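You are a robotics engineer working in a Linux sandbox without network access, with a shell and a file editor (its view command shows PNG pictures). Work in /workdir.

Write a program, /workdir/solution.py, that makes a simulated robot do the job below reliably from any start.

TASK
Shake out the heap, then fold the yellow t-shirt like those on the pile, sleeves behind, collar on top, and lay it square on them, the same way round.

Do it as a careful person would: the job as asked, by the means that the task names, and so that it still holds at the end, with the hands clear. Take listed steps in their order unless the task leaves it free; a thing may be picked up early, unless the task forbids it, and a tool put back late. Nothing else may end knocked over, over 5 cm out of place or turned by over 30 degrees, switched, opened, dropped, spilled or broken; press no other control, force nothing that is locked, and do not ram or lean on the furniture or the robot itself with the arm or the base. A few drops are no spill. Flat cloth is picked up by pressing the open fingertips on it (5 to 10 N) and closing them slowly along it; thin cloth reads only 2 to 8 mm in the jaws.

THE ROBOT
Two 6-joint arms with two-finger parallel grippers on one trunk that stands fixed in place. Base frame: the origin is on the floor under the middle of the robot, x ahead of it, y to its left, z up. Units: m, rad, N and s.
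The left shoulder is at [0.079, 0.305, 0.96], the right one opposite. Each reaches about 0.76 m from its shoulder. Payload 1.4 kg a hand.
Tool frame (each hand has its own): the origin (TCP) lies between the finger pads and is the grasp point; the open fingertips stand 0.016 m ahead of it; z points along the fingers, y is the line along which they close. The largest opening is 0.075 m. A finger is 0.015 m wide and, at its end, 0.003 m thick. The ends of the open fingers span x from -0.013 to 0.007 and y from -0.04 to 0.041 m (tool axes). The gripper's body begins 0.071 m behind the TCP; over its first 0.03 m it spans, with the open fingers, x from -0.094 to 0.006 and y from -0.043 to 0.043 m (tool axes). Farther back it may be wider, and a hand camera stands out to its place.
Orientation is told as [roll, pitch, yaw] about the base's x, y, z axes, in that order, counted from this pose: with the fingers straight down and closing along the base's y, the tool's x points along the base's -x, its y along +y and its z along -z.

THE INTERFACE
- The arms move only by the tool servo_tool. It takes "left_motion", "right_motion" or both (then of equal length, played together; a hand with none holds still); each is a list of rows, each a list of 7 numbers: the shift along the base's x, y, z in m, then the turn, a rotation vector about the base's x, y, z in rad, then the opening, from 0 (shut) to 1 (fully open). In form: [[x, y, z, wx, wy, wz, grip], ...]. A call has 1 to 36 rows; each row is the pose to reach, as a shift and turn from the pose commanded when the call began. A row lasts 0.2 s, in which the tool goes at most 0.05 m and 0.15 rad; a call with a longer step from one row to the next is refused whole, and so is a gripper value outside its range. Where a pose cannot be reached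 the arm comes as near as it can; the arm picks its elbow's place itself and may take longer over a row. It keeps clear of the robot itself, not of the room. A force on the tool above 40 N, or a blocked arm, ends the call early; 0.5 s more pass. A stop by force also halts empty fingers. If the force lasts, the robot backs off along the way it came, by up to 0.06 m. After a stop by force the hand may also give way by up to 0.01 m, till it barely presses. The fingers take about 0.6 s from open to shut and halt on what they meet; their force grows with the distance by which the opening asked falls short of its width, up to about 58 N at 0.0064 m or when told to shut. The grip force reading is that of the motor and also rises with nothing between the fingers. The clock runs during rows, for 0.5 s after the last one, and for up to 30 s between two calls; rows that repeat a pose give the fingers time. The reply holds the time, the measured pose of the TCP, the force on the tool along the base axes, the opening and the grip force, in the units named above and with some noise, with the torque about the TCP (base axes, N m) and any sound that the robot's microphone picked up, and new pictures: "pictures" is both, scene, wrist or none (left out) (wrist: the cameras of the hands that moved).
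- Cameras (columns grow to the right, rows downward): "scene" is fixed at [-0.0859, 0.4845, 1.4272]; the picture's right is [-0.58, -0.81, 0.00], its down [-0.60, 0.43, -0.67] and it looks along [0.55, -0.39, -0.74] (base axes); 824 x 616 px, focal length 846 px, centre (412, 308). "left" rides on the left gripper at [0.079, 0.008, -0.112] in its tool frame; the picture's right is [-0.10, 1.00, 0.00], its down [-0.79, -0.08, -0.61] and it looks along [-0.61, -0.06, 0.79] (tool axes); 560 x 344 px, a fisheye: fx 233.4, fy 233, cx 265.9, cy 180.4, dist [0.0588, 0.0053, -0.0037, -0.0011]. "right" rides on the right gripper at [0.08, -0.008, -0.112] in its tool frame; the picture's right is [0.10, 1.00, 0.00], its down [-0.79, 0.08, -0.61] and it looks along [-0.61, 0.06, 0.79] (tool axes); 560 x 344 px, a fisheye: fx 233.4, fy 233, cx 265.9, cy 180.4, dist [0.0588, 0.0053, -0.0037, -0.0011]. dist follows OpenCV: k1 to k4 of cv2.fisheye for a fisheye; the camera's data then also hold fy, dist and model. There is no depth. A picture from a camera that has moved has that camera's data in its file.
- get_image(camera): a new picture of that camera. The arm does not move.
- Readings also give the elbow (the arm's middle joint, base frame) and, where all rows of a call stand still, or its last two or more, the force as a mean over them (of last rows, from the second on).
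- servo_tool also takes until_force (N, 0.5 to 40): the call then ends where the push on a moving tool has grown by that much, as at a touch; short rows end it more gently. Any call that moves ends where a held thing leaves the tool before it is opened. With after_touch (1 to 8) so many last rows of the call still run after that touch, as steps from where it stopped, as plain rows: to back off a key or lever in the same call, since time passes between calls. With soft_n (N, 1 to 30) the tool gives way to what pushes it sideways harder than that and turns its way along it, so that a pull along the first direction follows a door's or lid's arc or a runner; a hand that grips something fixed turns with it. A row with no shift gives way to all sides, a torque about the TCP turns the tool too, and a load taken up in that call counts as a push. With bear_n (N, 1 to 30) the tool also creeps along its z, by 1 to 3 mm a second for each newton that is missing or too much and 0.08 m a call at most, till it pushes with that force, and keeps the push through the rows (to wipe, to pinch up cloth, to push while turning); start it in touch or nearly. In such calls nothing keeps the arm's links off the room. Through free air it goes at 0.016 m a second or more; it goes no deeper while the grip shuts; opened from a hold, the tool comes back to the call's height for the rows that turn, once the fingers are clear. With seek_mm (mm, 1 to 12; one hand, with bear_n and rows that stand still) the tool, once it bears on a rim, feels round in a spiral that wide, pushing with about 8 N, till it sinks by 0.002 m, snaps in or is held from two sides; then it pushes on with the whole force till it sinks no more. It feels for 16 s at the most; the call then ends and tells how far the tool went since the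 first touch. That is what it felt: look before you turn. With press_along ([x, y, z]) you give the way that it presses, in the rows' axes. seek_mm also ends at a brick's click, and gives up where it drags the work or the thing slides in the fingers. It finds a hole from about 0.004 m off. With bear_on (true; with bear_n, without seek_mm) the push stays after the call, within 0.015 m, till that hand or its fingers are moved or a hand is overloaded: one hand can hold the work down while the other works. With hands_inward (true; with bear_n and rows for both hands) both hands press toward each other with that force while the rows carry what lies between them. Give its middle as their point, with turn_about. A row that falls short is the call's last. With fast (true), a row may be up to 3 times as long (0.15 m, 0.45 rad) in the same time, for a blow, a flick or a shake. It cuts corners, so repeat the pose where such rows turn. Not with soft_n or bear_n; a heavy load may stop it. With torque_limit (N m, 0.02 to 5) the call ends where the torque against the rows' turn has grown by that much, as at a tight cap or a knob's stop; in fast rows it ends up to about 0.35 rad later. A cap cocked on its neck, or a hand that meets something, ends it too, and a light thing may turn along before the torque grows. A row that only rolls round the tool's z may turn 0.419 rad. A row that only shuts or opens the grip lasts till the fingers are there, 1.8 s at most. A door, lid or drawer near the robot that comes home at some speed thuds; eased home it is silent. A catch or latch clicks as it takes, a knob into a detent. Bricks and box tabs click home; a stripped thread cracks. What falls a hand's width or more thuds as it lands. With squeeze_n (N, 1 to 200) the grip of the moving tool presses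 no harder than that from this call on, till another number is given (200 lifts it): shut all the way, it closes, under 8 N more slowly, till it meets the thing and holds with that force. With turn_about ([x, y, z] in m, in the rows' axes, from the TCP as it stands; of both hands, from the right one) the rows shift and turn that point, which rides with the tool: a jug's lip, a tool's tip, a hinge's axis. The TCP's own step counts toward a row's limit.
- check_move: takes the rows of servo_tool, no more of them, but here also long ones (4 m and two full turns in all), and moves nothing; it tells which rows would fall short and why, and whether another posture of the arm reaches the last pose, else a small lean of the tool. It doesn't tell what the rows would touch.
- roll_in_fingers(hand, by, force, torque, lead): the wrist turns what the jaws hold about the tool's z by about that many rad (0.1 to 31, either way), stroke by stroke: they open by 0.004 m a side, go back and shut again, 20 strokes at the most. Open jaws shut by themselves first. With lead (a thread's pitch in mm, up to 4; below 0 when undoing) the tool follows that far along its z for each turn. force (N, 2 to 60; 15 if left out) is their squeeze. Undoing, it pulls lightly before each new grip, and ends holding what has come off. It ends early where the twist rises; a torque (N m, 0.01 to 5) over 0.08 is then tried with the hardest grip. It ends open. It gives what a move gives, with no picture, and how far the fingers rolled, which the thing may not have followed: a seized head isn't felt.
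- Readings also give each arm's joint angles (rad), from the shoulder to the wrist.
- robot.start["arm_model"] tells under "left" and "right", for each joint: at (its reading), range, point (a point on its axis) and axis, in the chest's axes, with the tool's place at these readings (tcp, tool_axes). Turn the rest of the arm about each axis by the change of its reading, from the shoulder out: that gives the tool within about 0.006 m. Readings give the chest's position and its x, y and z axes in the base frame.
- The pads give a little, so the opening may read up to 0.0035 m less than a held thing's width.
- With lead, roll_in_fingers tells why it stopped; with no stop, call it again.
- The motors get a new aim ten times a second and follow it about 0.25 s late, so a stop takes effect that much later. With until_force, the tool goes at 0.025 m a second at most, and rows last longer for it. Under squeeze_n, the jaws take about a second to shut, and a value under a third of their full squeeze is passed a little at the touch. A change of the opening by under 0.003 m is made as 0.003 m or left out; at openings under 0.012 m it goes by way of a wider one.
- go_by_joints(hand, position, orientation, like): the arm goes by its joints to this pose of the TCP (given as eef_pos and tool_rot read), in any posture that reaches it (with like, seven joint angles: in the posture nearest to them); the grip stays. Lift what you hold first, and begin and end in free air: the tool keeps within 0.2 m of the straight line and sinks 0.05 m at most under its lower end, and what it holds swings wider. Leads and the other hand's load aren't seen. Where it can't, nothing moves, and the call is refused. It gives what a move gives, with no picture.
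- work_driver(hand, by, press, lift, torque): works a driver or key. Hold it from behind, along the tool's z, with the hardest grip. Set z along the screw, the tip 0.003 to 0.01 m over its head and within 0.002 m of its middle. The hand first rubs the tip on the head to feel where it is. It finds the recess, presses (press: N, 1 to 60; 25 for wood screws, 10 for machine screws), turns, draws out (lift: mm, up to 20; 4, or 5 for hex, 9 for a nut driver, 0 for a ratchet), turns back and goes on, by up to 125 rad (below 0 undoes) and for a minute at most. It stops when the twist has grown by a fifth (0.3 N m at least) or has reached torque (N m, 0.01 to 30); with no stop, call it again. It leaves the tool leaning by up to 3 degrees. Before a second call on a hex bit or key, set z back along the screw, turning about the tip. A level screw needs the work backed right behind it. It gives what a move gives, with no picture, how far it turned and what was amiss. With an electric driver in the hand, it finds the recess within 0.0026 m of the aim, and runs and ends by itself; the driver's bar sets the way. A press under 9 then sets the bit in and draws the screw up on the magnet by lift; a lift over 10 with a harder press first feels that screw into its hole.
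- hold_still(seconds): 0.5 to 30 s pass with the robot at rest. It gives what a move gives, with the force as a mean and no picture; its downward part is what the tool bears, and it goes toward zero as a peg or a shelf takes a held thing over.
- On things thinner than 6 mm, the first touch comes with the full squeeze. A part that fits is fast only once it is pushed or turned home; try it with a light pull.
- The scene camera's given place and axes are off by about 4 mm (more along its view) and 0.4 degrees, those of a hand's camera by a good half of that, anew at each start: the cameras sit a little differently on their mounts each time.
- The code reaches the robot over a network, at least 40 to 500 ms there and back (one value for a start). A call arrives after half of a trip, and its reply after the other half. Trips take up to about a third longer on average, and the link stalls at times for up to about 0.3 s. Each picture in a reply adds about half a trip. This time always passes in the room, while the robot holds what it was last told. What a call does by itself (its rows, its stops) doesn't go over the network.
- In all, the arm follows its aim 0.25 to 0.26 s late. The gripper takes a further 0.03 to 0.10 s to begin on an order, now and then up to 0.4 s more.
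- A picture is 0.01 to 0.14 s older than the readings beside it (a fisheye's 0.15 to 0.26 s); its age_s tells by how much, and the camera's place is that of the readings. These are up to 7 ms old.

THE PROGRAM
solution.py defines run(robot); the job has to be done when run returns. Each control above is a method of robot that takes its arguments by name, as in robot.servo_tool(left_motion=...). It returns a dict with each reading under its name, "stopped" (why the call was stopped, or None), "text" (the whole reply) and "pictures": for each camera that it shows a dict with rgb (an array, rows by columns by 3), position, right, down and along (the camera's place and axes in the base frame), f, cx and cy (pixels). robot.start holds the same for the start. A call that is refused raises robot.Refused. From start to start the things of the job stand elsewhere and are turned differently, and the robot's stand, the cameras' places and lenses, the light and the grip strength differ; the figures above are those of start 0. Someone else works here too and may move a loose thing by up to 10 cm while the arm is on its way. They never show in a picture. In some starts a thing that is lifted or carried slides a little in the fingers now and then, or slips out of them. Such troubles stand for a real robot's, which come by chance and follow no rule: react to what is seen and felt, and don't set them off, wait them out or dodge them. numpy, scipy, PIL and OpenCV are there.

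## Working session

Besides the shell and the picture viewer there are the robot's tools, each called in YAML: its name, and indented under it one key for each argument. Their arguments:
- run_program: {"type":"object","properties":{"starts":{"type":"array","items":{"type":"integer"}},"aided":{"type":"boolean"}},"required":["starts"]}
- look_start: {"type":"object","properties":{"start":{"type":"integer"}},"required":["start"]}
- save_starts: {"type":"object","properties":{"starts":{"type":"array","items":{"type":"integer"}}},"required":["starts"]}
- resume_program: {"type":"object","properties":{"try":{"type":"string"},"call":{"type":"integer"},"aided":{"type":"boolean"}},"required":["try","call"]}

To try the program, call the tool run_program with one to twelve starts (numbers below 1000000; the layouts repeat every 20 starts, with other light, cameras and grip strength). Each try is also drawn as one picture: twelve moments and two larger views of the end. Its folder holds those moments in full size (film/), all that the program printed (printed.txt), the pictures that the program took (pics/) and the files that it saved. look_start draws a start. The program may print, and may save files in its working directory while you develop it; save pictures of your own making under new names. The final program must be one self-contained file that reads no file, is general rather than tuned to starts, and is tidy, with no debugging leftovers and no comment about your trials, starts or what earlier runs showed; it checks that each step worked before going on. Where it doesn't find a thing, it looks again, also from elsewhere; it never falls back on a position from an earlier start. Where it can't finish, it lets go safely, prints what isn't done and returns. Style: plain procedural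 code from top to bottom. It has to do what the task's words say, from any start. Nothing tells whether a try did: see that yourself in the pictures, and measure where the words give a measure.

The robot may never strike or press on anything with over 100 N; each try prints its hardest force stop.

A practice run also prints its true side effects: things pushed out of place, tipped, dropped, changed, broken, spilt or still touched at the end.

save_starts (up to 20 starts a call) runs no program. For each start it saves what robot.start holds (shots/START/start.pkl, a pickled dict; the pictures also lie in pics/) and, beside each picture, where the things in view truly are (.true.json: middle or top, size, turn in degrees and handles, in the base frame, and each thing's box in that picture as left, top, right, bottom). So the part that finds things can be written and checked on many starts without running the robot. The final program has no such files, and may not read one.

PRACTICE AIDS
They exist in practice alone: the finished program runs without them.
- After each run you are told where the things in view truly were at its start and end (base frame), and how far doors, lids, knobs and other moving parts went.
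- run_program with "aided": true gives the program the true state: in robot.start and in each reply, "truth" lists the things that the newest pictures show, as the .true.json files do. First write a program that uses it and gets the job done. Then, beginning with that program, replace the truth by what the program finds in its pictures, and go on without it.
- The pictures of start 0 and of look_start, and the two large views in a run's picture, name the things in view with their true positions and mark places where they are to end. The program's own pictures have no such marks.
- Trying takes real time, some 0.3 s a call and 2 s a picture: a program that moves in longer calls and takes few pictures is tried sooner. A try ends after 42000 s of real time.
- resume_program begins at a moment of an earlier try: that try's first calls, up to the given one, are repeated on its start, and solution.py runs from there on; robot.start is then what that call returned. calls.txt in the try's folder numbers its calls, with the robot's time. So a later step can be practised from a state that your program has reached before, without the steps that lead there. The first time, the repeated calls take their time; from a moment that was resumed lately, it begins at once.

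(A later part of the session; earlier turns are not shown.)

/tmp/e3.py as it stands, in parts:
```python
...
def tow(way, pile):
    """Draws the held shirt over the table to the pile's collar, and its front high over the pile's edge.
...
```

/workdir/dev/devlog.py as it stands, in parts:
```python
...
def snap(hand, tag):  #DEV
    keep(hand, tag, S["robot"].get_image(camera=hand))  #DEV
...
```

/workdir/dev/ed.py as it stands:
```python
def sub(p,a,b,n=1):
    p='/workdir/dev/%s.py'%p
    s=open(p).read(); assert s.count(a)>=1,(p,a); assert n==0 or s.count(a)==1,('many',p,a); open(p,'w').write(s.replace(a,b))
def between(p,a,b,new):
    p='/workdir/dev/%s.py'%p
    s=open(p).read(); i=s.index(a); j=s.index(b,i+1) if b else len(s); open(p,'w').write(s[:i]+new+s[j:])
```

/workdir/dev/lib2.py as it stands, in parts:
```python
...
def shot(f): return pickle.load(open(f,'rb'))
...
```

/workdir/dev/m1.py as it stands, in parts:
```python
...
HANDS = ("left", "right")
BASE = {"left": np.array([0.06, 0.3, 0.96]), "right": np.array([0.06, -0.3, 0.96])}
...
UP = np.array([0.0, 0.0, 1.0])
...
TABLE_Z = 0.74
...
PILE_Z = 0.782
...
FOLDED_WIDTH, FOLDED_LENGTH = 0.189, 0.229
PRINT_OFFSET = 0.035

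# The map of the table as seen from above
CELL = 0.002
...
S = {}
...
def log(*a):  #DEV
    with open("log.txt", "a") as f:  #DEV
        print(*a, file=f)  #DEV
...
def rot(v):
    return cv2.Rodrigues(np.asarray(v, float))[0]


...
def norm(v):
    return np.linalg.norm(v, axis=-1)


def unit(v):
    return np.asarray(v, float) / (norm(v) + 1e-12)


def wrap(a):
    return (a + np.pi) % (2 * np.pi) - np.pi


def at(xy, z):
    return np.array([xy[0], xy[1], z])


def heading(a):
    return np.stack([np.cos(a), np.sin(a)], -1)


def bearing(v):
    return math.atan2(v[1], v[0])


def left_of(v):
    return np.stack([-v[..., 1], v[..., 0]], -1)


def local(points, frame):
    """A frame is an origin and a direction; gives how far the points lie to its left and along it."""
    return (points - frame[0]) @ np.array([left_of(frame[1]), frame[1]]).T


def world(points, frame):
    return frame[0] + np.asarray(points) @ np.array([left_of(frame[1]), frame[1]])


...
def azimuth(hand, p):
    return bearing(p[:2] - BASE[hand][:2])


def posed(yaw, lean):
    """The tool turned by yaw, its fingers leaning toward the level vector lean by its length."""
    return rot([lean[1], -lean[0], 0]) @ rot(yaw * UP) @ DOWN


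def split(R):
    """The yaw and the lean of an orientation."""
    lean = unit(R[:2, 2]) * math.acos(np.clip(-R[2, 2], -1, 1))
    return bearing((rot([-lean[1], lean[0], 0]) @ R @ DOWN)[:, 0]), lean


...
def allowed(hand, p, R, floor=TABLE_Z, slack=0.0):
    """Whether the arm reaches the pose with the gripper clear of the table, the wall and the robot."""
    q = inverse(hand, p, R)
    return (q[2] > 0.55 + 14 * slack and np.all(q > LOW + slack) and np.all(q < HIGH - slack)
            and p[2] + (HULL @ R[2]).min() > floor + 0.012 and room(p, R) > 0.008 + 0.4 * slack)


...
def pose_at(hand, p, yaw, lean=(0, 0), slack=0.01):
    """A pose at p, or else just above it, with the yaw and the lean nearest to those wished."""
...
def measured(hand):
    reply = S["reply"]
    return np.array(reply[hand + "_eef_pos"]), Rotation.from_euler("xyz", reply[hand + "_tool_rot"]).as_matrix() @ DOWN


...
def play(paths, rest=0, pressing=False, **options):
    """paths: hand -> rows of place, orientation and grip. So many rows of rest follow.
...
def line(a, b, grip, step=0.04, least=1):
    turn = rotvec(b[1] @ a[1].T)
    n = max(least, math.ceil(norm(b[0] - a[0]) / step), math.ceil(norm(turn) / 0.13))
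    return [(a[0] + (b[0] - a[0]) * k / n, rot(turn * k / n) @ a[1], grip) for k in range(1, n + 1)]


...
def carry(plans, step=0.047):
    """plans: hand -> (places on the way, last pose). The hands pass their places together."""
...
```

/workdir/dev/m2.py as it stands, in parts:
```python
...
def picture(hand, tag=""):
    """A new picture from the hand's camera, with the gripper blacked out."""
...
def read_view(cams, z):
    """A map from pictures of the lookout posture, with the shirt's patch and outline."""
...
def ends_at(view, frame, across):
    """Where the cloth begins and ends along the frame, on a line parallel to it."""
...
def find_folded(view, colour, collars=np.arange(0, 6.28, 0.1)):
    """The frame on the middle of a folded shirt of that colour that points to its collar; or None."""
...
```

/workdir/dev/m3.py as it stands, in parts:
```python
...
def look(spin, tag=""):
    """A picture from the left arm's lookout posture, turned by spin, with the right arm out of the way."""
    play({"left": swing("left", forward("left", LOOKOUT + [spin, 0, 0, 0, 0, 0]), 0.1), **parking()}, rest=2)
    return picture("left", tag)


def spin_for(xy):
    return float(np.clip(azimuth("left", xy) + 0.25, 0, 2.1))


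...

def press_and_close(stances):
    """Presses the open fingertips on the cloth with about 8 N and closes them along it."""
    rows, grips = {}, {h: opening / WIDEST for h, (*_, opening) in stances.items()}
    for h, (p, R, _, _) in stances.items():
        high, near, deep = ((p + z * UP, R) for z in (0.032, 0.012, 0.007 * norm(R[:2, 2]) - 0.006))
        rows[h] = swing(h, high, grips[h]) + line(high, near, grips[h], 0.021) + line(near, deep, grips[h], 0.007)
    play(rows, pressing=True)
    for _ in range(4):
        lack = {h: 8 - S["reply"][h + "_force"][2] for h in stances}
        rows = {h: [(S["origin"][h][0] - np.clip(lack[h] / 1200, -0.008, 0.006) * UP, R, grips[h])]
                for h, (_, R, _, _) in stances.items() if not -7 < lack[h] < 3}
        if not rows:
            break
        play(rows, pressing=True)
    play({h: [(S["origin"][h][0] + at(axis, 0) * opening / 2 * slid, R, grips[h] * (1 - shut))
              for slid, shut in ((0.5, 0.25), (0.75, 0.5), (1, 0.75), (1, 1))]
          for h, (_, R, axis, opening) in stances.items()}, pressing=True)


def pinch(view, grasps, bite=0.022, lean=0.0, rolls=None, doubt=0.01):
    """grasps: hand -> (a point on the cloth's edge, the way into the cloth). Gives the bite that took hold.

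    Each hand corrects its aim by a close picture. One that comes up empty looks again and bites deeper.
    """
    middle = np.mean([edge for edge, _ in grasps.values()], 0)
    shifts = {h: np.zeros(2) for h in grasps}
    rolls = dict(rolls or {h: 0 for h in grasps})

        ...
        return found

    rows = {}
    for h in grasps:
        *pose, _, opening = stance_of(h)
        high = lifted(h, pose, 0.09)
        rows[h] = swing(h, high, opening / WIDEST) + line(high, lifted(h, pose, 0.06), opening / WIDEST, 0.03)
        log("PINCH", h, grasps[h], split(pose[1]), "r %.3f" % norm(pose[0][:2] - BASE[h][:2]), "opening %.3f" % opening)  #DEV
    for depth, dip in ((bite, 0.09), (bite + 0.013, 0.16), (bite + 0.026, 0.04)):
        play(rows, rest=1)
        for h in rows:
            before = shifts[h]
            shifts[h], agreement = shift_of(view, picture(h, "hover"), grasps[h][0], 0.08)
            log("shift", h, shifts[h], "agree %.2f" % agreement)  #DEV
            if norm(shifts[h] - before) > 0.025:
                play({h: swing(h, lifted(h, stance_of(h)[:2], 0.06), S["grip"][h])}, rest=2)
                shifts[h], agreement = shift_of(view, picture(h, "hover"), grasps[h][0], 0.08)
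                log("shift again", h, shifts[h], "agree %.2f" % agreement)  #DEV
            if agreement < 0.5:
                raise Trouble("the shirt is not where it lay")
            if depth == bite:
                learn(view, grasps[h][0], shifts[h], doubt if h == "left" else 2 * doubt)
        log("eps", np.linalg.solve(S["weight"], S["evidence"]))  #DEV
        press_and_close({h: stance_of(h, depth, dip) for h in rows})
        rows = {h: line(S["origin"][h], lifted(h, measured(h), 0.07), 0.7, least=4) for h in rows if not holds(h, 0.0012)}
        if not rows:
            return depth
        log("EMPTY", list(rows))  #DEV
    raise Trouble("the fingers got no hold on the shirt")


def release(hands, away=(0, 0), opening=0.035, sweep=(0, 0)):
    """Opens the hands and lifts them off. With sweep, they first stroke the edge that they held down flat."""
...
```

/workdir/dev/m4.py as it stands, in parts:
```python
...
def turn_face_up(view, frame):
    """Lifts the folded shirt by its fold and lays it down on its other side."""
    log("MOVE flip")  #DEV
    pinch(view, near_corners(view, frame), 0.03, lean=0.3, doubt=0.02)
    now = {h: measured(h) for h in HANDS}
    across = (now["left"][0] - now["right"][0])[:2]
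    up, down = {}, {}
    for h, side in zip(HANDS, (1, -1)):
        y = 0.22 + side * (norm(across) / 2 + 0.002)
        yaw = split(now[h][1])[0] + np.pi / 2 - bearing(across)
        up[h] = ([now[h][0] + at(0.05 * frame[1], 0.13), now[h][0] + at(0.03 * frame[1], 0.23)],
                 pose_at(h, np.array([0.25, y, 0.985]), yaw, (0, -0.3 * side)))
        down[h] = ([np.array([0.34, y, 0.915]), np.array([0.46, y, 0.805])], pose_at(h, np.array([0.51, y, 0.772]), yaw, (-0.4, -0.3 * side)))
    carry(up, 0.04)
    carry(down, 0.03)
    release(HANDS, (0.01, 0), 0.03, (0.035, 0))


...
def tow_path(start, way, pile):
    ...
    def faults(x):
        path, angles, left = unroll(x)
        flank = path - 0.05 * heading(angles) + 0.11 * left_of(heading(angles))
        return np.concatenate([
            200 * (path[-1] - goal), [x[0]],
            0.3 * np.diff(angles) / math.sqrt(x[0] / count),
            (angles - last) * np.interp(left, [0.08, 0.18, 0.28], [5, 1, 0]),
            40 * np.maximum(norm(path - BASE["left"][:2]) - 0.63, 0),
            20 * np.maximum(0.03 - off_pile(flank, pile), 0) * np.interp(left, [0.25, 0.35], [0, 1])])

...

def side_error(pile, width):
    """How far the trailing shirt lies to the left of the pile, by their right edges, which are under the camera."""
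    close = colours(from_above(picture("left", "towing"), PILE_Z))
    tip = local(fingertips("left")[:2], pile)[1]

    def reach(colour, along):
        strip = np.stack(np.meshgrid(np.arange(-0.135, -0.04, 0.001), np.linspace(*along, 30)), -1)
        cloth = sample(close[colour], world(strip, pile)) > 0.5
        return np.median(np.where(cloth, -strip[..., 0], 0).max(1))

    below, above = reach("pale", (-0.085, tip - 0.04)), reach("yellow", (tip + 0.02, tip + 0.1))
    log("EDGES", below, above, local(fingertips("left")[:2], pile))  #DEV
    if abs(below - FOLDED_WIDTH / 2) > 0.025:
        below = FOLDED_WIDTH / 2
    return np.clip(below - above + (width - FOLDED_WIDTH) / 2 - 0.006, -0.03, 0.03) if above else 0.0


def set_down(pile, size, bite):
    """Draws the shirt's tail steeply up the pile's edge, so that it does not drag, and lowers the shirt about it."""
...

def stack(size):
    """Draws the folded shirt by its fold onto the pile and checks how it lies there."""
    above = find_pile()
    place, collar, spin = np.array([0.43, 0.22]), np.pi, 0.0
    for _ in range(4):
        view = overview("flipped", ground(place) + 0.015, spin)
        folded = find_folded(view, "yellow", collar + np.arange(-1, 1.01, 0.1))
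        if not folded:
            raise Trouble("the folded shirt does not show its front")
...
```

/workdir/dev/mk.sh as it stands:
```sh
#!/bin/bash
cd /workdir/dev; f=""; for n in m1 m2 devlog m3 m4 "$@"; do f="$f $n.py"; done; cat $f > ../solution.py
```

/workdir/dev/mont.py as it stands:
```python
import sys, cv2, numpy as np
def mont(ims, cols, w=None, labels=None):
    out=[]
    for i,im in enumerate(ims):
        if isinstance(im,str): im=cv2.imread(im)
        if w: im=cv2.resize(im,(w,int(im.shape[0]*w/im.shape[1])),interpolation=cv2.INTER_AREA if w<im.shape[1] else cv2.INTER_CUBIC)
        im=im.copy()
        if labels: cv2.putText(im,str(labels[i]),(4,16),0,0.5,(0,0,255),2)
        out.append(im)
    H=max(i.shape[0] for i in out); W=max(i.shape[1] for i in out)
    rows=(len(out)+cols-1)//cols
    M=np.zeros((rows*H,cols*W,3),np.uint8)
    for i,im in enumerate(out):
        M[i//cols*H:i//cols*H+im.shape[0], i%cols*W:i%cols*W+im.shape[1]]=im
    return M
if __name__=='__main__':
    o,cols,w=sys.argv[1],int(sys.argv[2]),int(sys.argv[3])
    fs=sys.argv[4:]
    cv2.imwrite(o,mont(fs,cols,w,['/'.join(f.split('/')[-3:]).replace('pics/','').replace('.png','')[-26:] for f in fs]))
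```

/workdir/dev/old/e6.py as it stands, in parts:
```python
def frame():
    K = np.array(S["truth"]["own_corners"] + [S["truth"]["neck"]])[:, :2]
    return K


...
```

```bash
cd /workdir; cat > /tmp/t15.py <<'E'
import re,glob,sys
for r in sys.argv[1:]:
    out=[]; cur=None
    for l in open(r+'/log.txt'):
        if l.startswith('MOVE'): cur={'n':l.split()[1],'left':[],'right':[],'on':False}; out.append(cur)
        if l.startswith('eps') and cur: cur['on']=True
        if l.startswith('SNAP') and cur and (' after' in l or ' side ' in l or ' half ' in l or ' pile ' in l or 'released' in l): cur['on']=False
        m=re.match(r'  t=.*?s\) (left|right) to .* open ([\d.]+)',l)
        if m and cur and cur['on']:
            o=float(m[2])*1000
            if o<15 and not ('1.251' in l or '-0.23 ' in l): cur[m[1]].append(o)
    f=lambda v:'%.1f>%.1f'%(v[0],v[-1]) if v else ''
    print(r[5:],' '.join('%s %s%s |'%(c['n'][:4],f(c['left']),' '+f(c['right']) if c['right'] else '') for c in out))
E
python3 /tmp/t15.py runs/028* runs/027_start{24,31} runs/026* runs/025* runs/024*
```

```text
028_start25 tip 5.9>2.2 | tip 4.8>3.9 | hem 2.5>2.2 3.1>3.1 | chan 2.5>2.2 3.6>3.4 | hem 4.2>3.6 2.2>2.2 | corn 3.1>2.8 | slee 3.1>3.1 | corn 2.5>2.2 | slee 2.0>1.7 | half 3.9>3.9 3.1>2.8 | flip 8.1>7.6 7.8>7.3 | tow 6.2>4.5 |
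028_start28 tip 3.7>3.2 | tip 5.8>2.7 | pair 4.6>1.9 3.4>3.2 | hem 2.2>1.9 2.6>2.6 | corn 2.4>2.4 | slee 1.8>1.8 | corn 1.6>1.6 | slee 2.7>2.2 | half 3.8>3.5 3.0>3.0 | flip 8.2>7.7 6.9>6.4 | tow 7.0>6.2 |
028_start29 tip 4.2>3.8 | tip 3.4>3.2 | pair 1.3>1.0 4.5>2.6 | tip 3.4>1.9 | tip 5.1>3.8 | pair 3.8>1.9 4.5>2.2 | pair  | tip 4.0>2.9 | tip 5.8>3.5 | pair 2.7>2.6 3.0>2.9 | pair 2.7>2.6 2.1>1.9 | pair 3.8>3.5 2.6>2.4 |
028_start32 tip 7.0>3.1 | tip 2.2>2.4 | pair 0.0>2.7 2.0>2.0 | pair 2.7>2.7 2.2>2.2 | hem 2.7>2.4 3.2>2.8 | corn 1.8>0.0 | corn 2.7>2.7 | slee 2.0>2.0 | corn 2.7>2.7 | slee 0.0>2.4 | tuck 3.4>3.2 | half 4.1>3.8 2.2>2.2 | flip 7.6>7.3 8.0>7.1 | tow 7.0>5.9 |
028_start33 tip 4.6>4.3 | tip 1.7>1.2 | tip 4.8>4.3 | tip 2.9>2.6 | pair 0.7>2.9 2.4>2.2 | pair 2.9>2.9 2.9>2.6 | hem 3.8>3.6 2.9>2.6 | corn 2.2>2.2 | slee 2.4>2.2 | corn 2.4>2.4 | slee 3.6>3.4 | half 2.9>2.9 3.1>3.1 | flip 7.2>7.9 6.2>6.0 | tow 7.7>4.1 |
028_start35 tip 7.5>2.1 | tip 2.6>2.3 | pair 2.3>2.3 2.6>2.6 | pair 2.1>1.8 3.1>2.9 | hem  | hem  | hem  | tip 3.9>3.6 | pair 4.4>3.1 2.6>2.3 | pair 4.4>4.2 2.6>2.3 | pair 2.1>1.8 1.8>1.8 | pair 2.1>2.1 3.6>3.1 | hem 2.6>2.1 3.1>1.8 | chan 2.1>2.1 2.1>2.1 |
028_start36 tip 4.1>3.7 | tip 3.0>3.0 | pair 4.8>3.0 2.2>1.9 | pair 4.1>3.7 1.5>1.5 | hem 1.9>1.9 2.2>2.2 | corn 3.0>2.2 | slee 2.2>1.9 | corn 2.6>2.6 | slee 3.0>2.6 | half 3.3>3.3 4.1>4.1 | flip 8.1>7.0 7.0>6.7 | tow 6.7>5.6 |
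028_start38 tip 3.0>2.7 | tip 2.3>1.9 | pair 1.5>1.1 0.0>2.3 | tip 3.0>2.7 | tip 1.9>1.9 | pair 2.3>2.3 2.7>2.3 | pair 3.8>1.5 3.4>3.4 | pair 2.3>2.3 1.1>2.3 | pair 0.0>1.9 2.7>2.7 | hem 2.3>2.3 2.3>2.3 | chan 2.7>2.7 2.7>2.7 |
028_start40 tip 3.9>3.5 | tip 2.5>2.5 | pair 2.5>2.5 2.3>2.1 | pair 2.5>2.5 3.5>3.2 | hem 2.8>2.3 2.8>2.5 | corn 2.5>2.3 | slee 3.7>3.2 | corn 2.8>2.5 | slee 3.0>2.8 | half 3.0>1.8 3.7>3.7 | flip 7.8>7.4 8.0>7.4 | tow 7.1>3.7 |
028_start41 tip 3.3>3.3 | tip 2.4>2.2 | tip 2.0>1.5 | tip 3.1>2.2 | pair 2.4>2.4 2.2>2.2 | pair 1.5>1.5 2.9>2.6 | hem 2.4>2.2 2.2>2.0 | corn 2.4>2.4 | slee 0.0>4.8 | corn 2.4>2.2 | slee 2.4>2.2 | half 3.1>3.1 3.7>3.7 | flip 7.7>7.0 7.5>7.0 | tow 8.1>7.3 |
028_start42 tip 2.2>2.2 | tip 3.2>2.9 | pair 3.1>2.9 2.7>2.5 | pair 2.7>2.5 2.5>2.5 | pair  | tip 4.0>3.4 | tip 2.9>2.7 | hem 2.0>2.0 2.5>2.3 | chan 1.6>1.4 3.1>2.9 | hem 2.7>2.5 2.2>1.6 | corn 2.5>2.3 | slee 2.9>2.9 | corn 2.9>2.9 | slee 2.2>2.0 | half 3.4>3.4 2.9>2.9 | flip 7.4>7.2 7.7>3.8 | tow 6.1>5.4 |
028_start43 tip 2.7>2.7 | tip 2.3>2.0 | pair 2.0>2.0 2.3>2.3 | pair 2.7>2.7 2.3>2.3 | hem 2.3>2.3 0.0>2.7 | chan 3.1>2.7 2.7>2.7 | hem 2.7>2.7 3.1>2.7 | hem 2.0>2.0 2.0>2.0 | corn 2.7>2.3 | slee 2.3>2.3 | corn 2.3>2.3 | slee 0.0>3.5 | half 3.9>3.9 3.1>3.1 | flip 7.8>7.0 7.8>7.0 | tow 7.8>4.3 |
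027_start24 tip 3.2>3.0 | tip 2.2>2.0 | pair 0.0>2.5 3.5>2.2 | pair 2.0>2.0 2.0>2.0 | hem 2.0>2.0 3.7>3.5 | corn 2.0>2.0 | slee 3.0>2.5 | corn 2.5>2.5 | slee 3.0>2.5 | half 1.5>1.5 4.0>4.0 | flip 8.3>7.5 7.7>7.5 | tow 8.0>4.0 |
027_start31 tip 6.5>2.4 | tip 2.7>2.4 | pair 2.4>1.7 3.1>2.7 | pair 3.1>3.1 2.4>2.4 | hem 2.4>2.4 2.4>2.4 | corn 2.4>2.4 | slee 2.0>2.0 | corn 2.4>2.4 | slee 3.4>3.4 | half 3.1>2.7 2.7>2.7 | flip 7.8>7.1 7.8>7.1 | tow 7.1>6.5 |
026_start21 
025_start21 
024_start21 half 4.2>4.2 2.9>2.9 | flip 6.8>6.6 6.6>6.4 | tow 5.5>3.3 |
```

```bash
cd /workdir; cat > /tmp/t16.py <<'E'
import sys,re,glob; sys.path.insert(0,'/workdir/dev')
from lib2 import *
ims=[];names=[]
for tag in ('pinched','towing','laid'):
  for r in ['028_start%d'%k for k in (40,43,33,25,28,41)]:
    d=shot(sorted(glob.glob('runs/%s/shot_*left_%s.pkl'%(r,tag)))[0]); im=d['cam']['rgb'][130:260,190:340,::-1]
    im=cv2.resize(im,None,fx=2.1,fy=2.1,interpolation=cv2.INTER_CUBIC); im=np.clip(255*(im/255.)**0.7,0,255).astype(np.uint8)
    ims.append(im); names.append('%s %s %.1f'%(r[-2:],tag,d['opening']*1000))
cv2.imwrite('/workdir/view/a.png',mont(ims,6,None,names))
E
python3 /tmp/t16.py
```

```text
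(no output)
```

View /workdir/view/a.png

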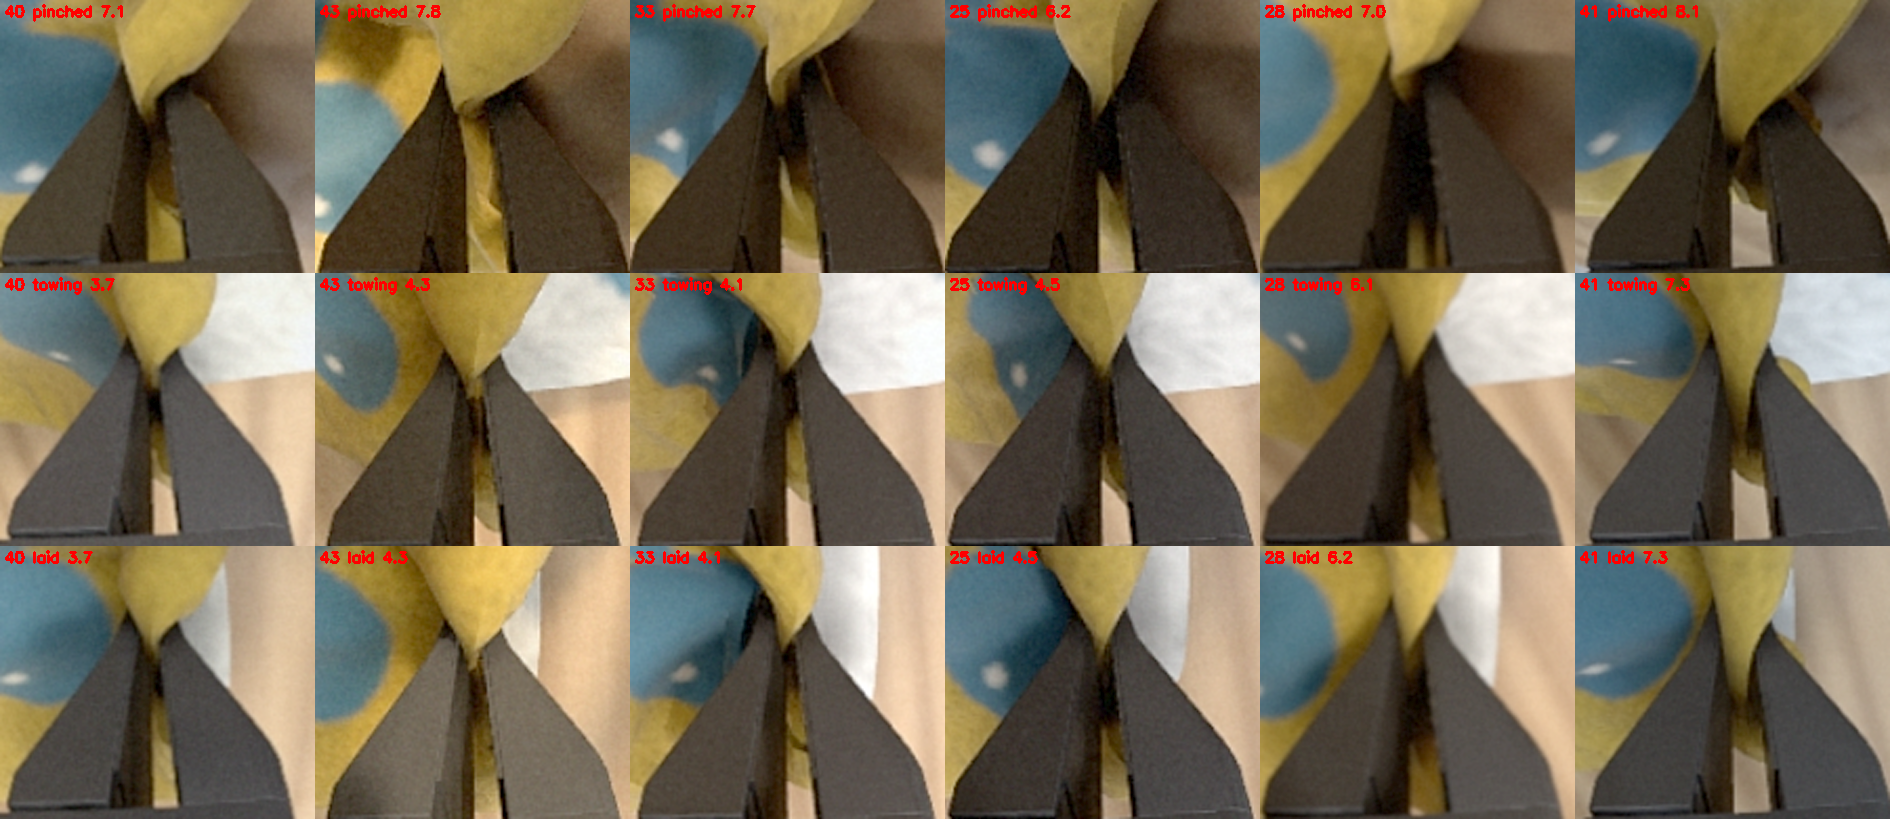

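```bash
cd /workdir/dev; cat > /tmp/e2.py <<'E'
import sys; sys.path.insert(0,'/workdir/dev')
from ed import *
# flip
between('m4','    now = {h: measured(h) for h in HANDS}\n    across','    carry(up, 0.04)','''    now = {h: measured(h) for h in HANDS}
    across = (now["left"][0] - now["right"][0])[:2]
    up, down = {}, {}
    for h, side in zip(HANDS, (1, -1)):
        yaw = split(now[h][1])[0] + bearing(left_of(RUNWAY[1])) - bearing(across)
        lean = -0.3 * side * left_of(RUNWAY[1])
        top, *via, end = (at(world([side * (norm(across) / 2 + 0.002), along], RUNWAY), z)
                          for along, z in ((0, 0.985), (0.09, 0.915), (0.21, 0.805), (0.258, 0.772)))
        up[h] = ([now[h][0] + at(0.05 * frame[1], 0.13), now[h][0] + at(0.03 * frame[1], 0.23)], pose_at(h, top, yaw, lean))
        down[h] = (via, pose_at(h, end, yaw, lean - 0.4 * RUNWAY[1]))
''')
sub('m4','release(HANDS, (0.01, 0), 0.03, (0.035, 0))','release(HANDS, 0.01 * RUNWAY[1], 0.03, 0.035 * RUNWAY[1])')
sub('m1','PRINT_OFFSET = 0.035\n','PRINT_OFFSET = 0.035\nRUNWAY = (np.array([0.245, 0.25]), np.array([0.946, -0.324]))\n')
# tow path
sub('m4','''            (angles - last) * np.interp(left, [0.08, 0.18, 0.28], [5, 1, 0]),
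            40 * np.maximum(norm(path - BASE["left"][:2]) - 0.63, 0),''','''            0.3 * np.maximum(np.diff(angles) * count / x[0] - 8, 0),
            (angles - last) * np.interp(left, [0.13, 0.23, 0.33], [5, 1, 0]),
            40 * np.maximum(norm(path - BASE["left"][:2]) - 0.645, 0),''')
between('m4','def side_error','def stack','''def set_down(pile, length):
    """Draws the shirt's tail steeply up the pile's edge, so that it does not drag, and lowers the shirt about it.

    length is how far the tail lies behind the fingers.
    """
    arc = [(length - slack) * heading(angle) for slack, angle in ((0.06, 0.8), (0.014, 0.76), (0.011, 0.56), (0.006, 0.35), (-0.002, 0.15))]
    places = [at(world([0, FOLDED_LENGTH / 2 - gone], pile), PILE_Z + height + 0.016) for gone, height in arc]
    yaw = split(measured("left")[1])[0]
    while not allowed("left", places[-1], posed(yaw, (0, 0))) and norm(places[-1] - places[-2]) > 0.02:
        places[-1] = places[-1] + 0.002 * at(pile[1], 0.5)
    carry({"left": (places[:-1], pose_at("left", places[-1], yaw, slack=0))}, 0.03)
    snap("left", "laid")  #DEV
    beyond = places[-1] - at(0.03 * pile[1], 0)
    release(["left"], opening=0.025, sweep=-0.025 * pile[1] * allowed("left", beyond, posed(yaw, (0, 0))))


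''')
# closing with a scoop
sub('m3','def press_and_close(stances):\n    """Presses the open fingertips on the cloth with about 8 N and closes them along it."""',
'''def press_and_close(stances, scoop):
    """Presses the open fingertips on the cloth with about 8 N and closes them along it.

    The hand rolls by scoop meanwhile, which keeps the outer finger down on the table beside thick cloth.
    """''')
between('m3','    play({h: [(S["origin"][h][0] + at(axis, 0) * opening / 2 * slid','def pinch','''    rows = {h: [] for h in stances}
    for (h, (_, R, axis, opening)), (slid, rolled, shut) in itertools.product(stances.items(), S.get("closing", CLOSING)):
        R_now = rot(scoop * rolled * np.cross(at(axis, 0), UP)) @ R
        p = S["origin"][h][0] + at(axis, 0) * opening / 2 * slid + 0.016 * (R - R_now)[:, 2]
        rows[h].append((p, R_now, grips[h] * (1 - shut)))
    play(rows, pressing=True)


''')
sub('m1','LEANS = ','CLOSING = ((0.5, 0.3, 0.25), (0.75, 0.7, 0.5), (1, 1, 0.75), (1, 1, 1))\nLEANS = ')
sub('m3','rolls=None, doubt=0.01):','rolls=None, doubt=0.01, scoop=0.0):')
sub('m3','for h in rows})\n        rows = {h: line(','for h in rows}, scoop)\n        rows = {h: line(')
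sub('m3','((bite, 0.09), (bite + 0.013','((bite, S.get("dip", 0.09)), (bite + 0.013')
E
python3 /tmp/e2.py; grep -n "" /workdir/runs/028_start40/calls.txt | tail -32 | cut -c1-150; grep "^PILE\|^eps" /workdir/runs/028_start40/log.txt | tail -4 | cut -c1-300; head -3 /workdir/runs/02{3,4,5,6}_start21/calls.txt | cut -c1-200; ls -la --time-style=full-iso /workdir/runs/02{2,3,4,5,6,7}_start2[14]/calls.txt
```

```text
115:115 264.6 s servo_tool
116:116 264.6 s get_image
117:117 268.0 s servo_tool
118:118 268.1 s get_image
119:119 268.3 s get_image
120:120 270.0 s servo_tool
121:121 276.2 s servo_tool
122:122 279.5 s servo_tool
123:123 282.5 s servo_tool
124:124 285.1 s servo_tool
125:125 289.5 s servo_tool
126:126 289.6 s get_image
127:127 292.9 s servo_tool
128:128 293.0 s get_image
129:129 297.5 s servo_tool
130:130 297.6 s get_image
131:131 304.0 s servo_tool
132:132 304.1 s get_image
133:133 305.8 s servo_tool
134:134 312.0 s servo_tool
135:135 312.1 s get_image
136:136 320.1 s servo_tool
137:137 321.9 s servo_tool
138:138 321.9 s get_image
139:139 322.1 s get_image
140:140 324.4 s servo_tool
141:141 324.5 s get_image
142:142 326.9 s servo_tool
143:143 327.0 s get_image
144:144 327.1 s get_image
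145:145 330.4 s servo_tool
146:146 330.4 s get_image
eps [ 0.018 -0.009  0.019]
eps [ 0.018 -0.01   0.019]
PILE (array([0.071, 0.583]), array([0.684, 0.729])) close (array([0.067, 0.587]), array([0.684, 0.729])) 0.625774 true {'name': 'folded white t-shirt', 'centre': [0.078, 0.584, 0.771], 'size': [0.189, 0.229, 0.021], 'yaw': -43.0, 'tilt': 0, 'foot_top_z': [0.761, 0.782]}
eps [ 0.018 -0.009  0.019]
==> /workdir/runs/023_start21/calls.txt <==
1 4.0 s servo_tool
2 4.1 s get_image
3 8.6 s servo_tool

==> /workdir/runs/024_start21/calls.txt <==
1 4.0 s servo_tool
2 4.1 s get_image
3 8.6 s servo_tool

==> /workdir/runs/025_start21/calls.txt <==
1 4.0 s servo_tool
2 4.1 s get_image
3 8.6 s servo_tool

==> /workdir/runs/026_start21/calls.txt <==
1 4.0 s servo_tool
2 4.1 s get_image
3 8.6 s servo_tool
-rw-r--r-- 1 agent agent 4026 1970-01-01 00:00:00.000000000 +0000 /workdir/runs/022_start21/calls.txt
-rw-r--r-- 1 agent agent 4338 1970-01-01 00:00:00.000000000 +0000 /workdir/runs/023_start21/calls.txt
-rw-r--r-- 1 agent agent 4071 1970-01-01 00:00:00.000000000 +0000 /workdir/runs/024_start21/calls.txt
-rw-r--r-- 1 agent agent 4383 1970-01-01 00:00:00.000000000 +0000 /workdir/runs/025_start21/calls.txt
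-rw-r--r-- 1 agent agent 4406 1970-01-01 00:00:00.000000000 +0000 /workdir/runs/026_start21/calls.txt
-rw-r--r-- 1 agent agent 3473 1970-01-01 00:00:00.000000000 +0000 /workdir/runs/027_start24/calls.txt
```

```bash
cd /workdir/dev; sed -i 's/    play(rows, pressing=True)\n\n\ndef pinch/X/' m3.py; python3 - <<'E'
import sys; sys.path.insert(0,'/workdir/dev')
from ed import *
sub('m3','''        rows[h].append((p, R_now, grips[h] * (1 - shut)))
''','''        rows[h].append((p, R_now, grips[h] * (1 - shut)))
    while S.get("film") and len(rows["left"]) > 1:  #DEV
        snap("left", "closing"); play({"left": [rows["left"].pop(0)]}, pressing=True)  #DEV
''')
E
cat > x_pinch.py <<'E'


def run(robot):
    S.update(robot=robot, reply=robot.start, grip={h: 0.1 for h in HANDS}, weight=np.eye(3) / 0.01 ** 2,
             pile=(np.array([0.067, 0.587]), unit([0.684, 0.729])))
    S["evidence"] = S["weight"] @ [0.018, -0.009, 0.019]
    S["origin"] = {h: measured(h) for h in HANDS}
    view = read_view([picture("left", "flipped")], TABLE_Z + 0.015)
    S.update(V)
    folded = find_folded(view, "yellow", np.pi + np.arange(-1, 1.01, 0.1))
    length = np.ptp(local(view["outline"], folded)[:, 1])
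    edge = world([V.get("u", 0), ends_at(view, folded, 0)[0]], folded)
    roll = wrap(bearing(folded[1]) + np.pi / 2 - azimuth("left", edge))
    bite = pinch(view, {"left": (edge, folded[1])}, V["bite"], rolls={"left": roll}, doubt=0.02, scoop=V["scoop"])
    snap("left", "pinched"); snap("scene", "pinched")
    if V.get("full"):
        tow(-folded[1], S["pile"])
        snap("left", "towing"); snap("scene", "towing")
        set_down(S["pile"], (FOLDED_LENGTH + length) / 2 + 0.011 - bite)
        snap("left", "released")
        look(spin_for(S["pile"][0]), "flipped")
    else:
        p, R = measured("left")
        for z, back in ((0.02, 0.01), (0.09, 0.04)):
            play({"left": line(S["origin"]["left"], (p + at(-back * folded[1], z), R), 0, 0.03)})
            snap("left", "lifted"); snap("scene", "lifted")
    print(open("log.txt").read())


E
cat > v.py <<'E'
V = dict(bite=0.052, scoop=0.0, film=True, closing=[(0.25, 0.1, 0.125), (0.5, 0.3, 0.25), (0.75, 0.7, 0.5), (0.88, 0.85, 0.625), (1, 1, 0.75), (1, 1, 1)])
E
./mk.sh x_pinch v; cd ..; python3 -c "import solution"
```

```text
(no output)
```

resume_program:
  try: "028_start40"
  call: 129
  aided: true

```text
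start 40: the program ran to its end; ended at 322 s after 23 calls; force stops 0; side effects: child tee is still touched; picture: runs/031_start40/film.png
truly, at the start (base frame, m): yellow t-shirt middle [0.317, 0.342, 0.767], its own corners (two of the hem, then the upper outer ends) [[0.336, 0.289, 0.742], [0.386, 0.355, 0.742], [0.398, 0.397, 0.741], [0.277, 0.26, 0.741]], the middle of its top edge [0.285, 0.442, 0.749], 20% lying open; folded white t-shirt middle [0.078, 0.584, 0.771], turned -43.0 degrees; folded blue t-shirt middle [0.082, 0.595, 0.75], turned -46.0 degrees
truly, at the end (base frame, m): yellow t-shirt middle [0.504, 0.225, 0.78], its own corners (two of the hem, then the upper outer ends) [[0.415, 0.167, 0.753], [0.467, 0.319, 0.742], [0.489, 0.27, 0.751], [0.475, 0.21, 0.749]], the middle of its top edge [0.4, 0.227, 0.742], 25% lying open
 [ 0.012 -0.022 -0.006] F [8.6, -2.0, 9.6] open 0.0612   
SNAP 4 closing left [[0.36, 0.155, 0.755], [0.397, 0.309, 0.742], [0.418, 0.262, 0.748], [0.417, 0.197, 0.745]] [0.344, 0.211, 0.743] 0.31 0.772
  t=308.4 (33s) left to [0.513 0.226 0.751] y-1.5 [-0.1 -0. ] err [0.009 0.003 0.006] [ 0.016 -0.036 -0.004] F [8.2, -1.7, 9.1] open 0.052   
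SNAP 5 closing left [[0.36, 0.154, 0.755], [0.397, 0.309, 0.742], [0.417, 0.262, 0.748], [0.417, 0.197, 0.745]] [0.344, 0.211, 0.742] 0.31 0.772
  t=309.8 (30s) left to [0.505 0.225 0.751] y-1.5 [-0.1 -0. ] err [0.008 0.004 0.006] [ 0.02  -0.03  -0.006] F [-3.0, 0.6, 9.9] open 0.0345   
SNAP 6 closing left [[0.36, 0.154, 0.754], [0.396, 0.309, 0.742], [0.416, 0.263, 0.748], [0.417, 0.196, 0.745]] [0.343, 0.211, 0.742] 0.3 0.773
  t=311.1 (22s) left to [0.5   0.224 0.751] y-1.5 [-0.1 -0. ] err [0.008 0.005 0.007] [ 0.022 -0.034 -0.002] F [2.3, -0.3, 9.0] open 0.0244   
SNAP 7 closing left [[0.36, 0.154, 0.754], [0.396, 0.31, 0.742], [0.416, 0.263, 0.748], [0.417, 0.196, 0.745]] [0.343, 0.211, 0.742] 0.3 0.773
  t=312.5 (28s) left to [0.496 0.224 0.751] y-1.5 [-0.1 -0. ] err [0.008 0.005 0.007] [ 0.027 -0.033 -0.004] F [5.9, -1.2, 11.5] open 0.0175   
  t=318.1 (154s) left to [0.496 0.224 0.751] y-1.5 [-0.1 -0. ] err [0.007 0.005 0.007] [ 0.027 -0.026 -0.003] F [2.3, -0.2, 10.0] open 0.008   
SNAP 8 pinched left [[0.36, 0.154, 0.755], [0.396, 0.31, 0.742], [0.416, 0.263, 0.748], [0.417, 0.197, 0.745]] [0.343, 0.21, 0.742] 0.29 0.78
SNAP 9 pinched scene [[0.36, 0.154, 0.755], [0.396, 0.31, 0.742], [0.416, 0.263, 0.748], [0.417, 0.197, 0.745]] [0.343, 0.21, 0.742] 0.29 0.78
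  t=319.8 (31s) left to [0.513 0.23  0.777] y-1.5 [-0.1  0. ] err [-0.     0.003  0.   ] [0.004 0.    0.007] F [-7.2, 1.1, -0.1] open 0.0044   
SNAP 10 lifted left [[0.36, 0.154, 0.755], [0.396, 0.31, 0.742], [0.418, 0.263, 0.747], [0.417, 0.197, 0.745]] [0.343, 0.211, 0.742] 0.29 0.793
SNAP 11 lifted scene [[0.36, 0.154, 0.755], [0.396, 0.31, 0.742], [0.418, 0.263, 0.747], [0.417, 0.197, 0.745]] [0.343, 0.211, 0.742] 0.29 0.793
  t=321.3 (23s) left to [0.542 0.233 0.847] y-1.5 [-0.1  0. ] err [-0.001 -0.    -0.001] [0.004 0.002 0.002] F [-12.1, 2.4, -0.9] open 0.0044   
SNAP 12 lifted left [[0.415, 0.167, 0.753], [0.467, 0.319, 0.742], [0.489, 0.27, 0.751], [0.475, 0.21, 0.749]] [0.4, 0.227, 0.742] 0.25 0.862
SNAP 13 lifted scene [[0.415, 0.167, 0.753], [0.467, 0.319, 0.742], [0.489, 0.27, 0.751], [0.475, 0.21, 0.749]] [0.4, 0.227, 0.742] 0.25 0.862
```

```bash
cd /workdir; ls runs/031_start40; cut -c1-220 runs/031_start40/log.txt; cat > dev/jaws.py <<'E'
"""jaws.py runs... -> close-ups of the jaws in every wrist picture after the hover"""
import sys,re,glob; sys.path.insert(0,'/workdir/dev')
from lib2 import *
ims=[];names=[]
for r in sys.argv[2:]:
  for f in sorted(glob.glob(r+'/shot_*_left_*.pkl')):
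    d=shot(f)
    if d['tag'] in ('flipped','hover'): continue
    im=d['cam']['rgb'][70:270,130:400,::-1]
    im=cv2.resize(im,None,fx=1.7,fy=1.7,interpolation=cv2.INTER_CUBIC); im=np.clip(255*(im/255.)**0.7,0,255).astype(np.uint8)
    ims.append(im); names.append('%s %s %.1f'%(r[5:8],d['tag'],d['opening']*1000))
cv2.imwrite('/workdir/view/a.png',mont(ims,int(sys.argv[1]),None,names))
E
python3 dev/jaws.py 4 runs/031_start40
```

```text
calls.txt
film
film.png
log.txt
pics
printed.txt
shot_001_297_left_flipped.pkl
shot_002_303_left_hover.pkl
shot_003_305_left_closing.pkl
shot_004_306_left_closing.pkl
shot_005_308_left_closing.pkl
shot_006_309_left_closing.pkl
shot_007_311_left_closing.pkl
shot_008_318_left_pinched.pkl
shot_009_318_scene_pinched.pkl
shot_010_319_left_lifted.pkl
shot_011_319_scene_lifted.pkl
shot_012_321_left_lifted.pkl
shot_013_321_scene_lifted.pkl
solution.py
SNAP 1 flipped left [[0.358, 0.153, 0.754], [0.396, 0.309, 0.742], [0.416, 0.263, 0.749], [0.414, 0.195, 0.745]] [0.34, 0.211, 0.742] 0.31 0.774
FOLDED yellow (array([0.44 , 0.216]), array([-0.993, -0.117])) score 0.80 print [-0.004 -0.025] 0.003008
PINCH left (array([0.55 , 0.229]), array([-0.993, -0.117])) (-1.4501896211644885, array([-0.081, -0.08 ])) r 0.480 opening 0.070
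  t=303.5 (12s) left to [0.535 0.229 0.816] y-1.5 [-0.1 -0.1] err [-0.003 -0.002  0.001] [-0.01  -0.001  0.002] F [-8.9, 1.4, 0.9] open 0.0704   
shift left [-0.004 -0.002] agree 0.98
eps [ 0.018 -0.008  0.019]
  t=305.5 (27s) left to [0.531 0.228 0.751] y-1.5 [-0.1 -0. ] err [0.001 0.002 0.006] [ 0.013 -0.007 -0.001] F [6.9, -3.5, 9.3] open 0.0704   
SNAP 3 closing left [[0.358, 0.153, 0.754], [0.396, 0.309, 0.742], [0.416, 0.262, 0.749], [0.414, 0.196, 0.745]] [0.34, 0.211, 0.742] 0.31 0.772
  t=306.9 (36s) left to [0.522 0.227 0.751] y-1.5 [-0.1 -0. ] err [0.007 0.002 0.006] [ 0.012 -0.022 -0.006] F [8.6, -2.0, 9.6] open 0.0612   
SNAP 4 closing left [[0.36, 0.155, 0.755], [0.397, 0.309, 0.742], [0.418, 0.262, 0.748], [0.417, 0.197, 0.745]] [0.344, 0.211, 0.743] 0.31 0.772
  t=308.4 (33s) left to [0.513 0.226 0.751] y-1.5 [-0.1 -0. ] err [0.009 0.003 0.006] [ 0.016 -0.036 -0.004] F [8.2, -1.7, 9.1] open 0.052   
SNAP 5 closing left [[0.36, 0.154, 0.755], [0.397, 0.309, 0.742], [0.417, 0.262, 0.748], [0.417, 0.197, 0.745]] [0.344, 0.211, 0.742] 0.31 0.772
  t=309.8 (30s) left to [0.505 0.225 0.751] y-1.5 [-0.1 -0. ] err [0.008 0.004 0.006] [ 0.02  -0.03  -0.006] F [-3.0, 0.6, 9.9] open 0.0345   
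SNAP 6 closing left [[0.36, 0.154, 0.754], [0.396, 0.309, 0.742], [0.416, 0.263, 0.748], [0.417, 0.196, 0.745]] [0.343, 0.211, 0.742] 0.3 0.773
  t=311.1 (22s) left to [0.5   0.224 0.751] y-1.5 [-0.1 -0. ] err [0.008 0.005 0.007] [ 0.022 -0.034 -0.002] F [2.3, -0.3, 9.0] open 0.0244   
SNAP 7 closing left [[0.36, 0.154, 0.754], [0.396, 0.31, 0.742], [0.416, 0.263, 0.748], [0.417, 0.196, 0.745]] [0.343, 0.211, 0.742] 0.3 0.773
  t=312.5 (28s) left to [0.496 0.224 0.751] y-1.5 [-0.1 -0. ] err [0.008 0.005 0.007] [ 0.027 -0.033 -0.004] F [5.9, -1.2, 11.5] open 0.0175   
  t=318.1 (154s) left to [0.496 0.224 0.751] y-1.5 [-0.1 -0. ] err [0.007 0.005 0.007] [ 0.027 -0.026 -0.003] F [2.3, -0.2, 10.0] open 0.008   
SNAP 8 pinched left [[0.36, 0.154, 0.755], [0.396, 0.31, 0.742], [0.416, 0.263, 0.748], [0.417, 0.197, 0.745]] [0.343, 0.21, 0.742] 0.29 0.78
SNAP 9 pinched scene [[0.36, 0.154, 0.755], [0.396, 0.31, 0.742], [0.416, 0.263, 0.748], [0.417, 0.197, 0.745]] [0.343, 0.21, 0.742] 0.29 0.78
  t=319.8 (31s) left to [0.513 0.23  0.777] y-1.5 [-0.1  0. ] err [-0.     0.003  0.   ] [0.004 0.    0.007] F [-7.2, 1.1, -0.1] open 0.0044   
SNAP 10 lifted left [[0.36, 0.154, 0.755], [0.396, 0.31, 0.742], [0.418, 0.263, 0.747], [0.417, 0.197, 0.745]] [0.343, 0.211, 0.742] 0.29 0.793
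SNAP 11 lifted scene [[0.36, 0.154, 0.755], [0.396, 0.31, 0.742], [0.418, 0.263, 0.747], [0.417, 0.197, 0.745]] [0.343, 0.211, 0.742] 0.29 0.793
  t=321.3 (23s) left to [0.542 0.233 0.847] y-1.5 [-0.1  0. ] err [-0.001 -0.    -0.001] [0.004 0.002 0.002] F [-12.1, 2.4, -0.9] open 0.0044   
SNAP 12 lifted left [[0.415, 0.167, 0.753], [0.467, 0.319, 0.742], [0.489, 0.27, 0.751], [0.475, 0.21, 0.749]] [0.4, 0.227, 0.742] 0.25 0.862
SNAP 13 lifted scene [[0.415, 0.167, 0.753], [0.467, 0.319, 0.742], [0.489, 0.27, 0.751], [0.475, 0.21, 0.749]] [0.4, 0.227, 0.742] 0.25 0.862
```

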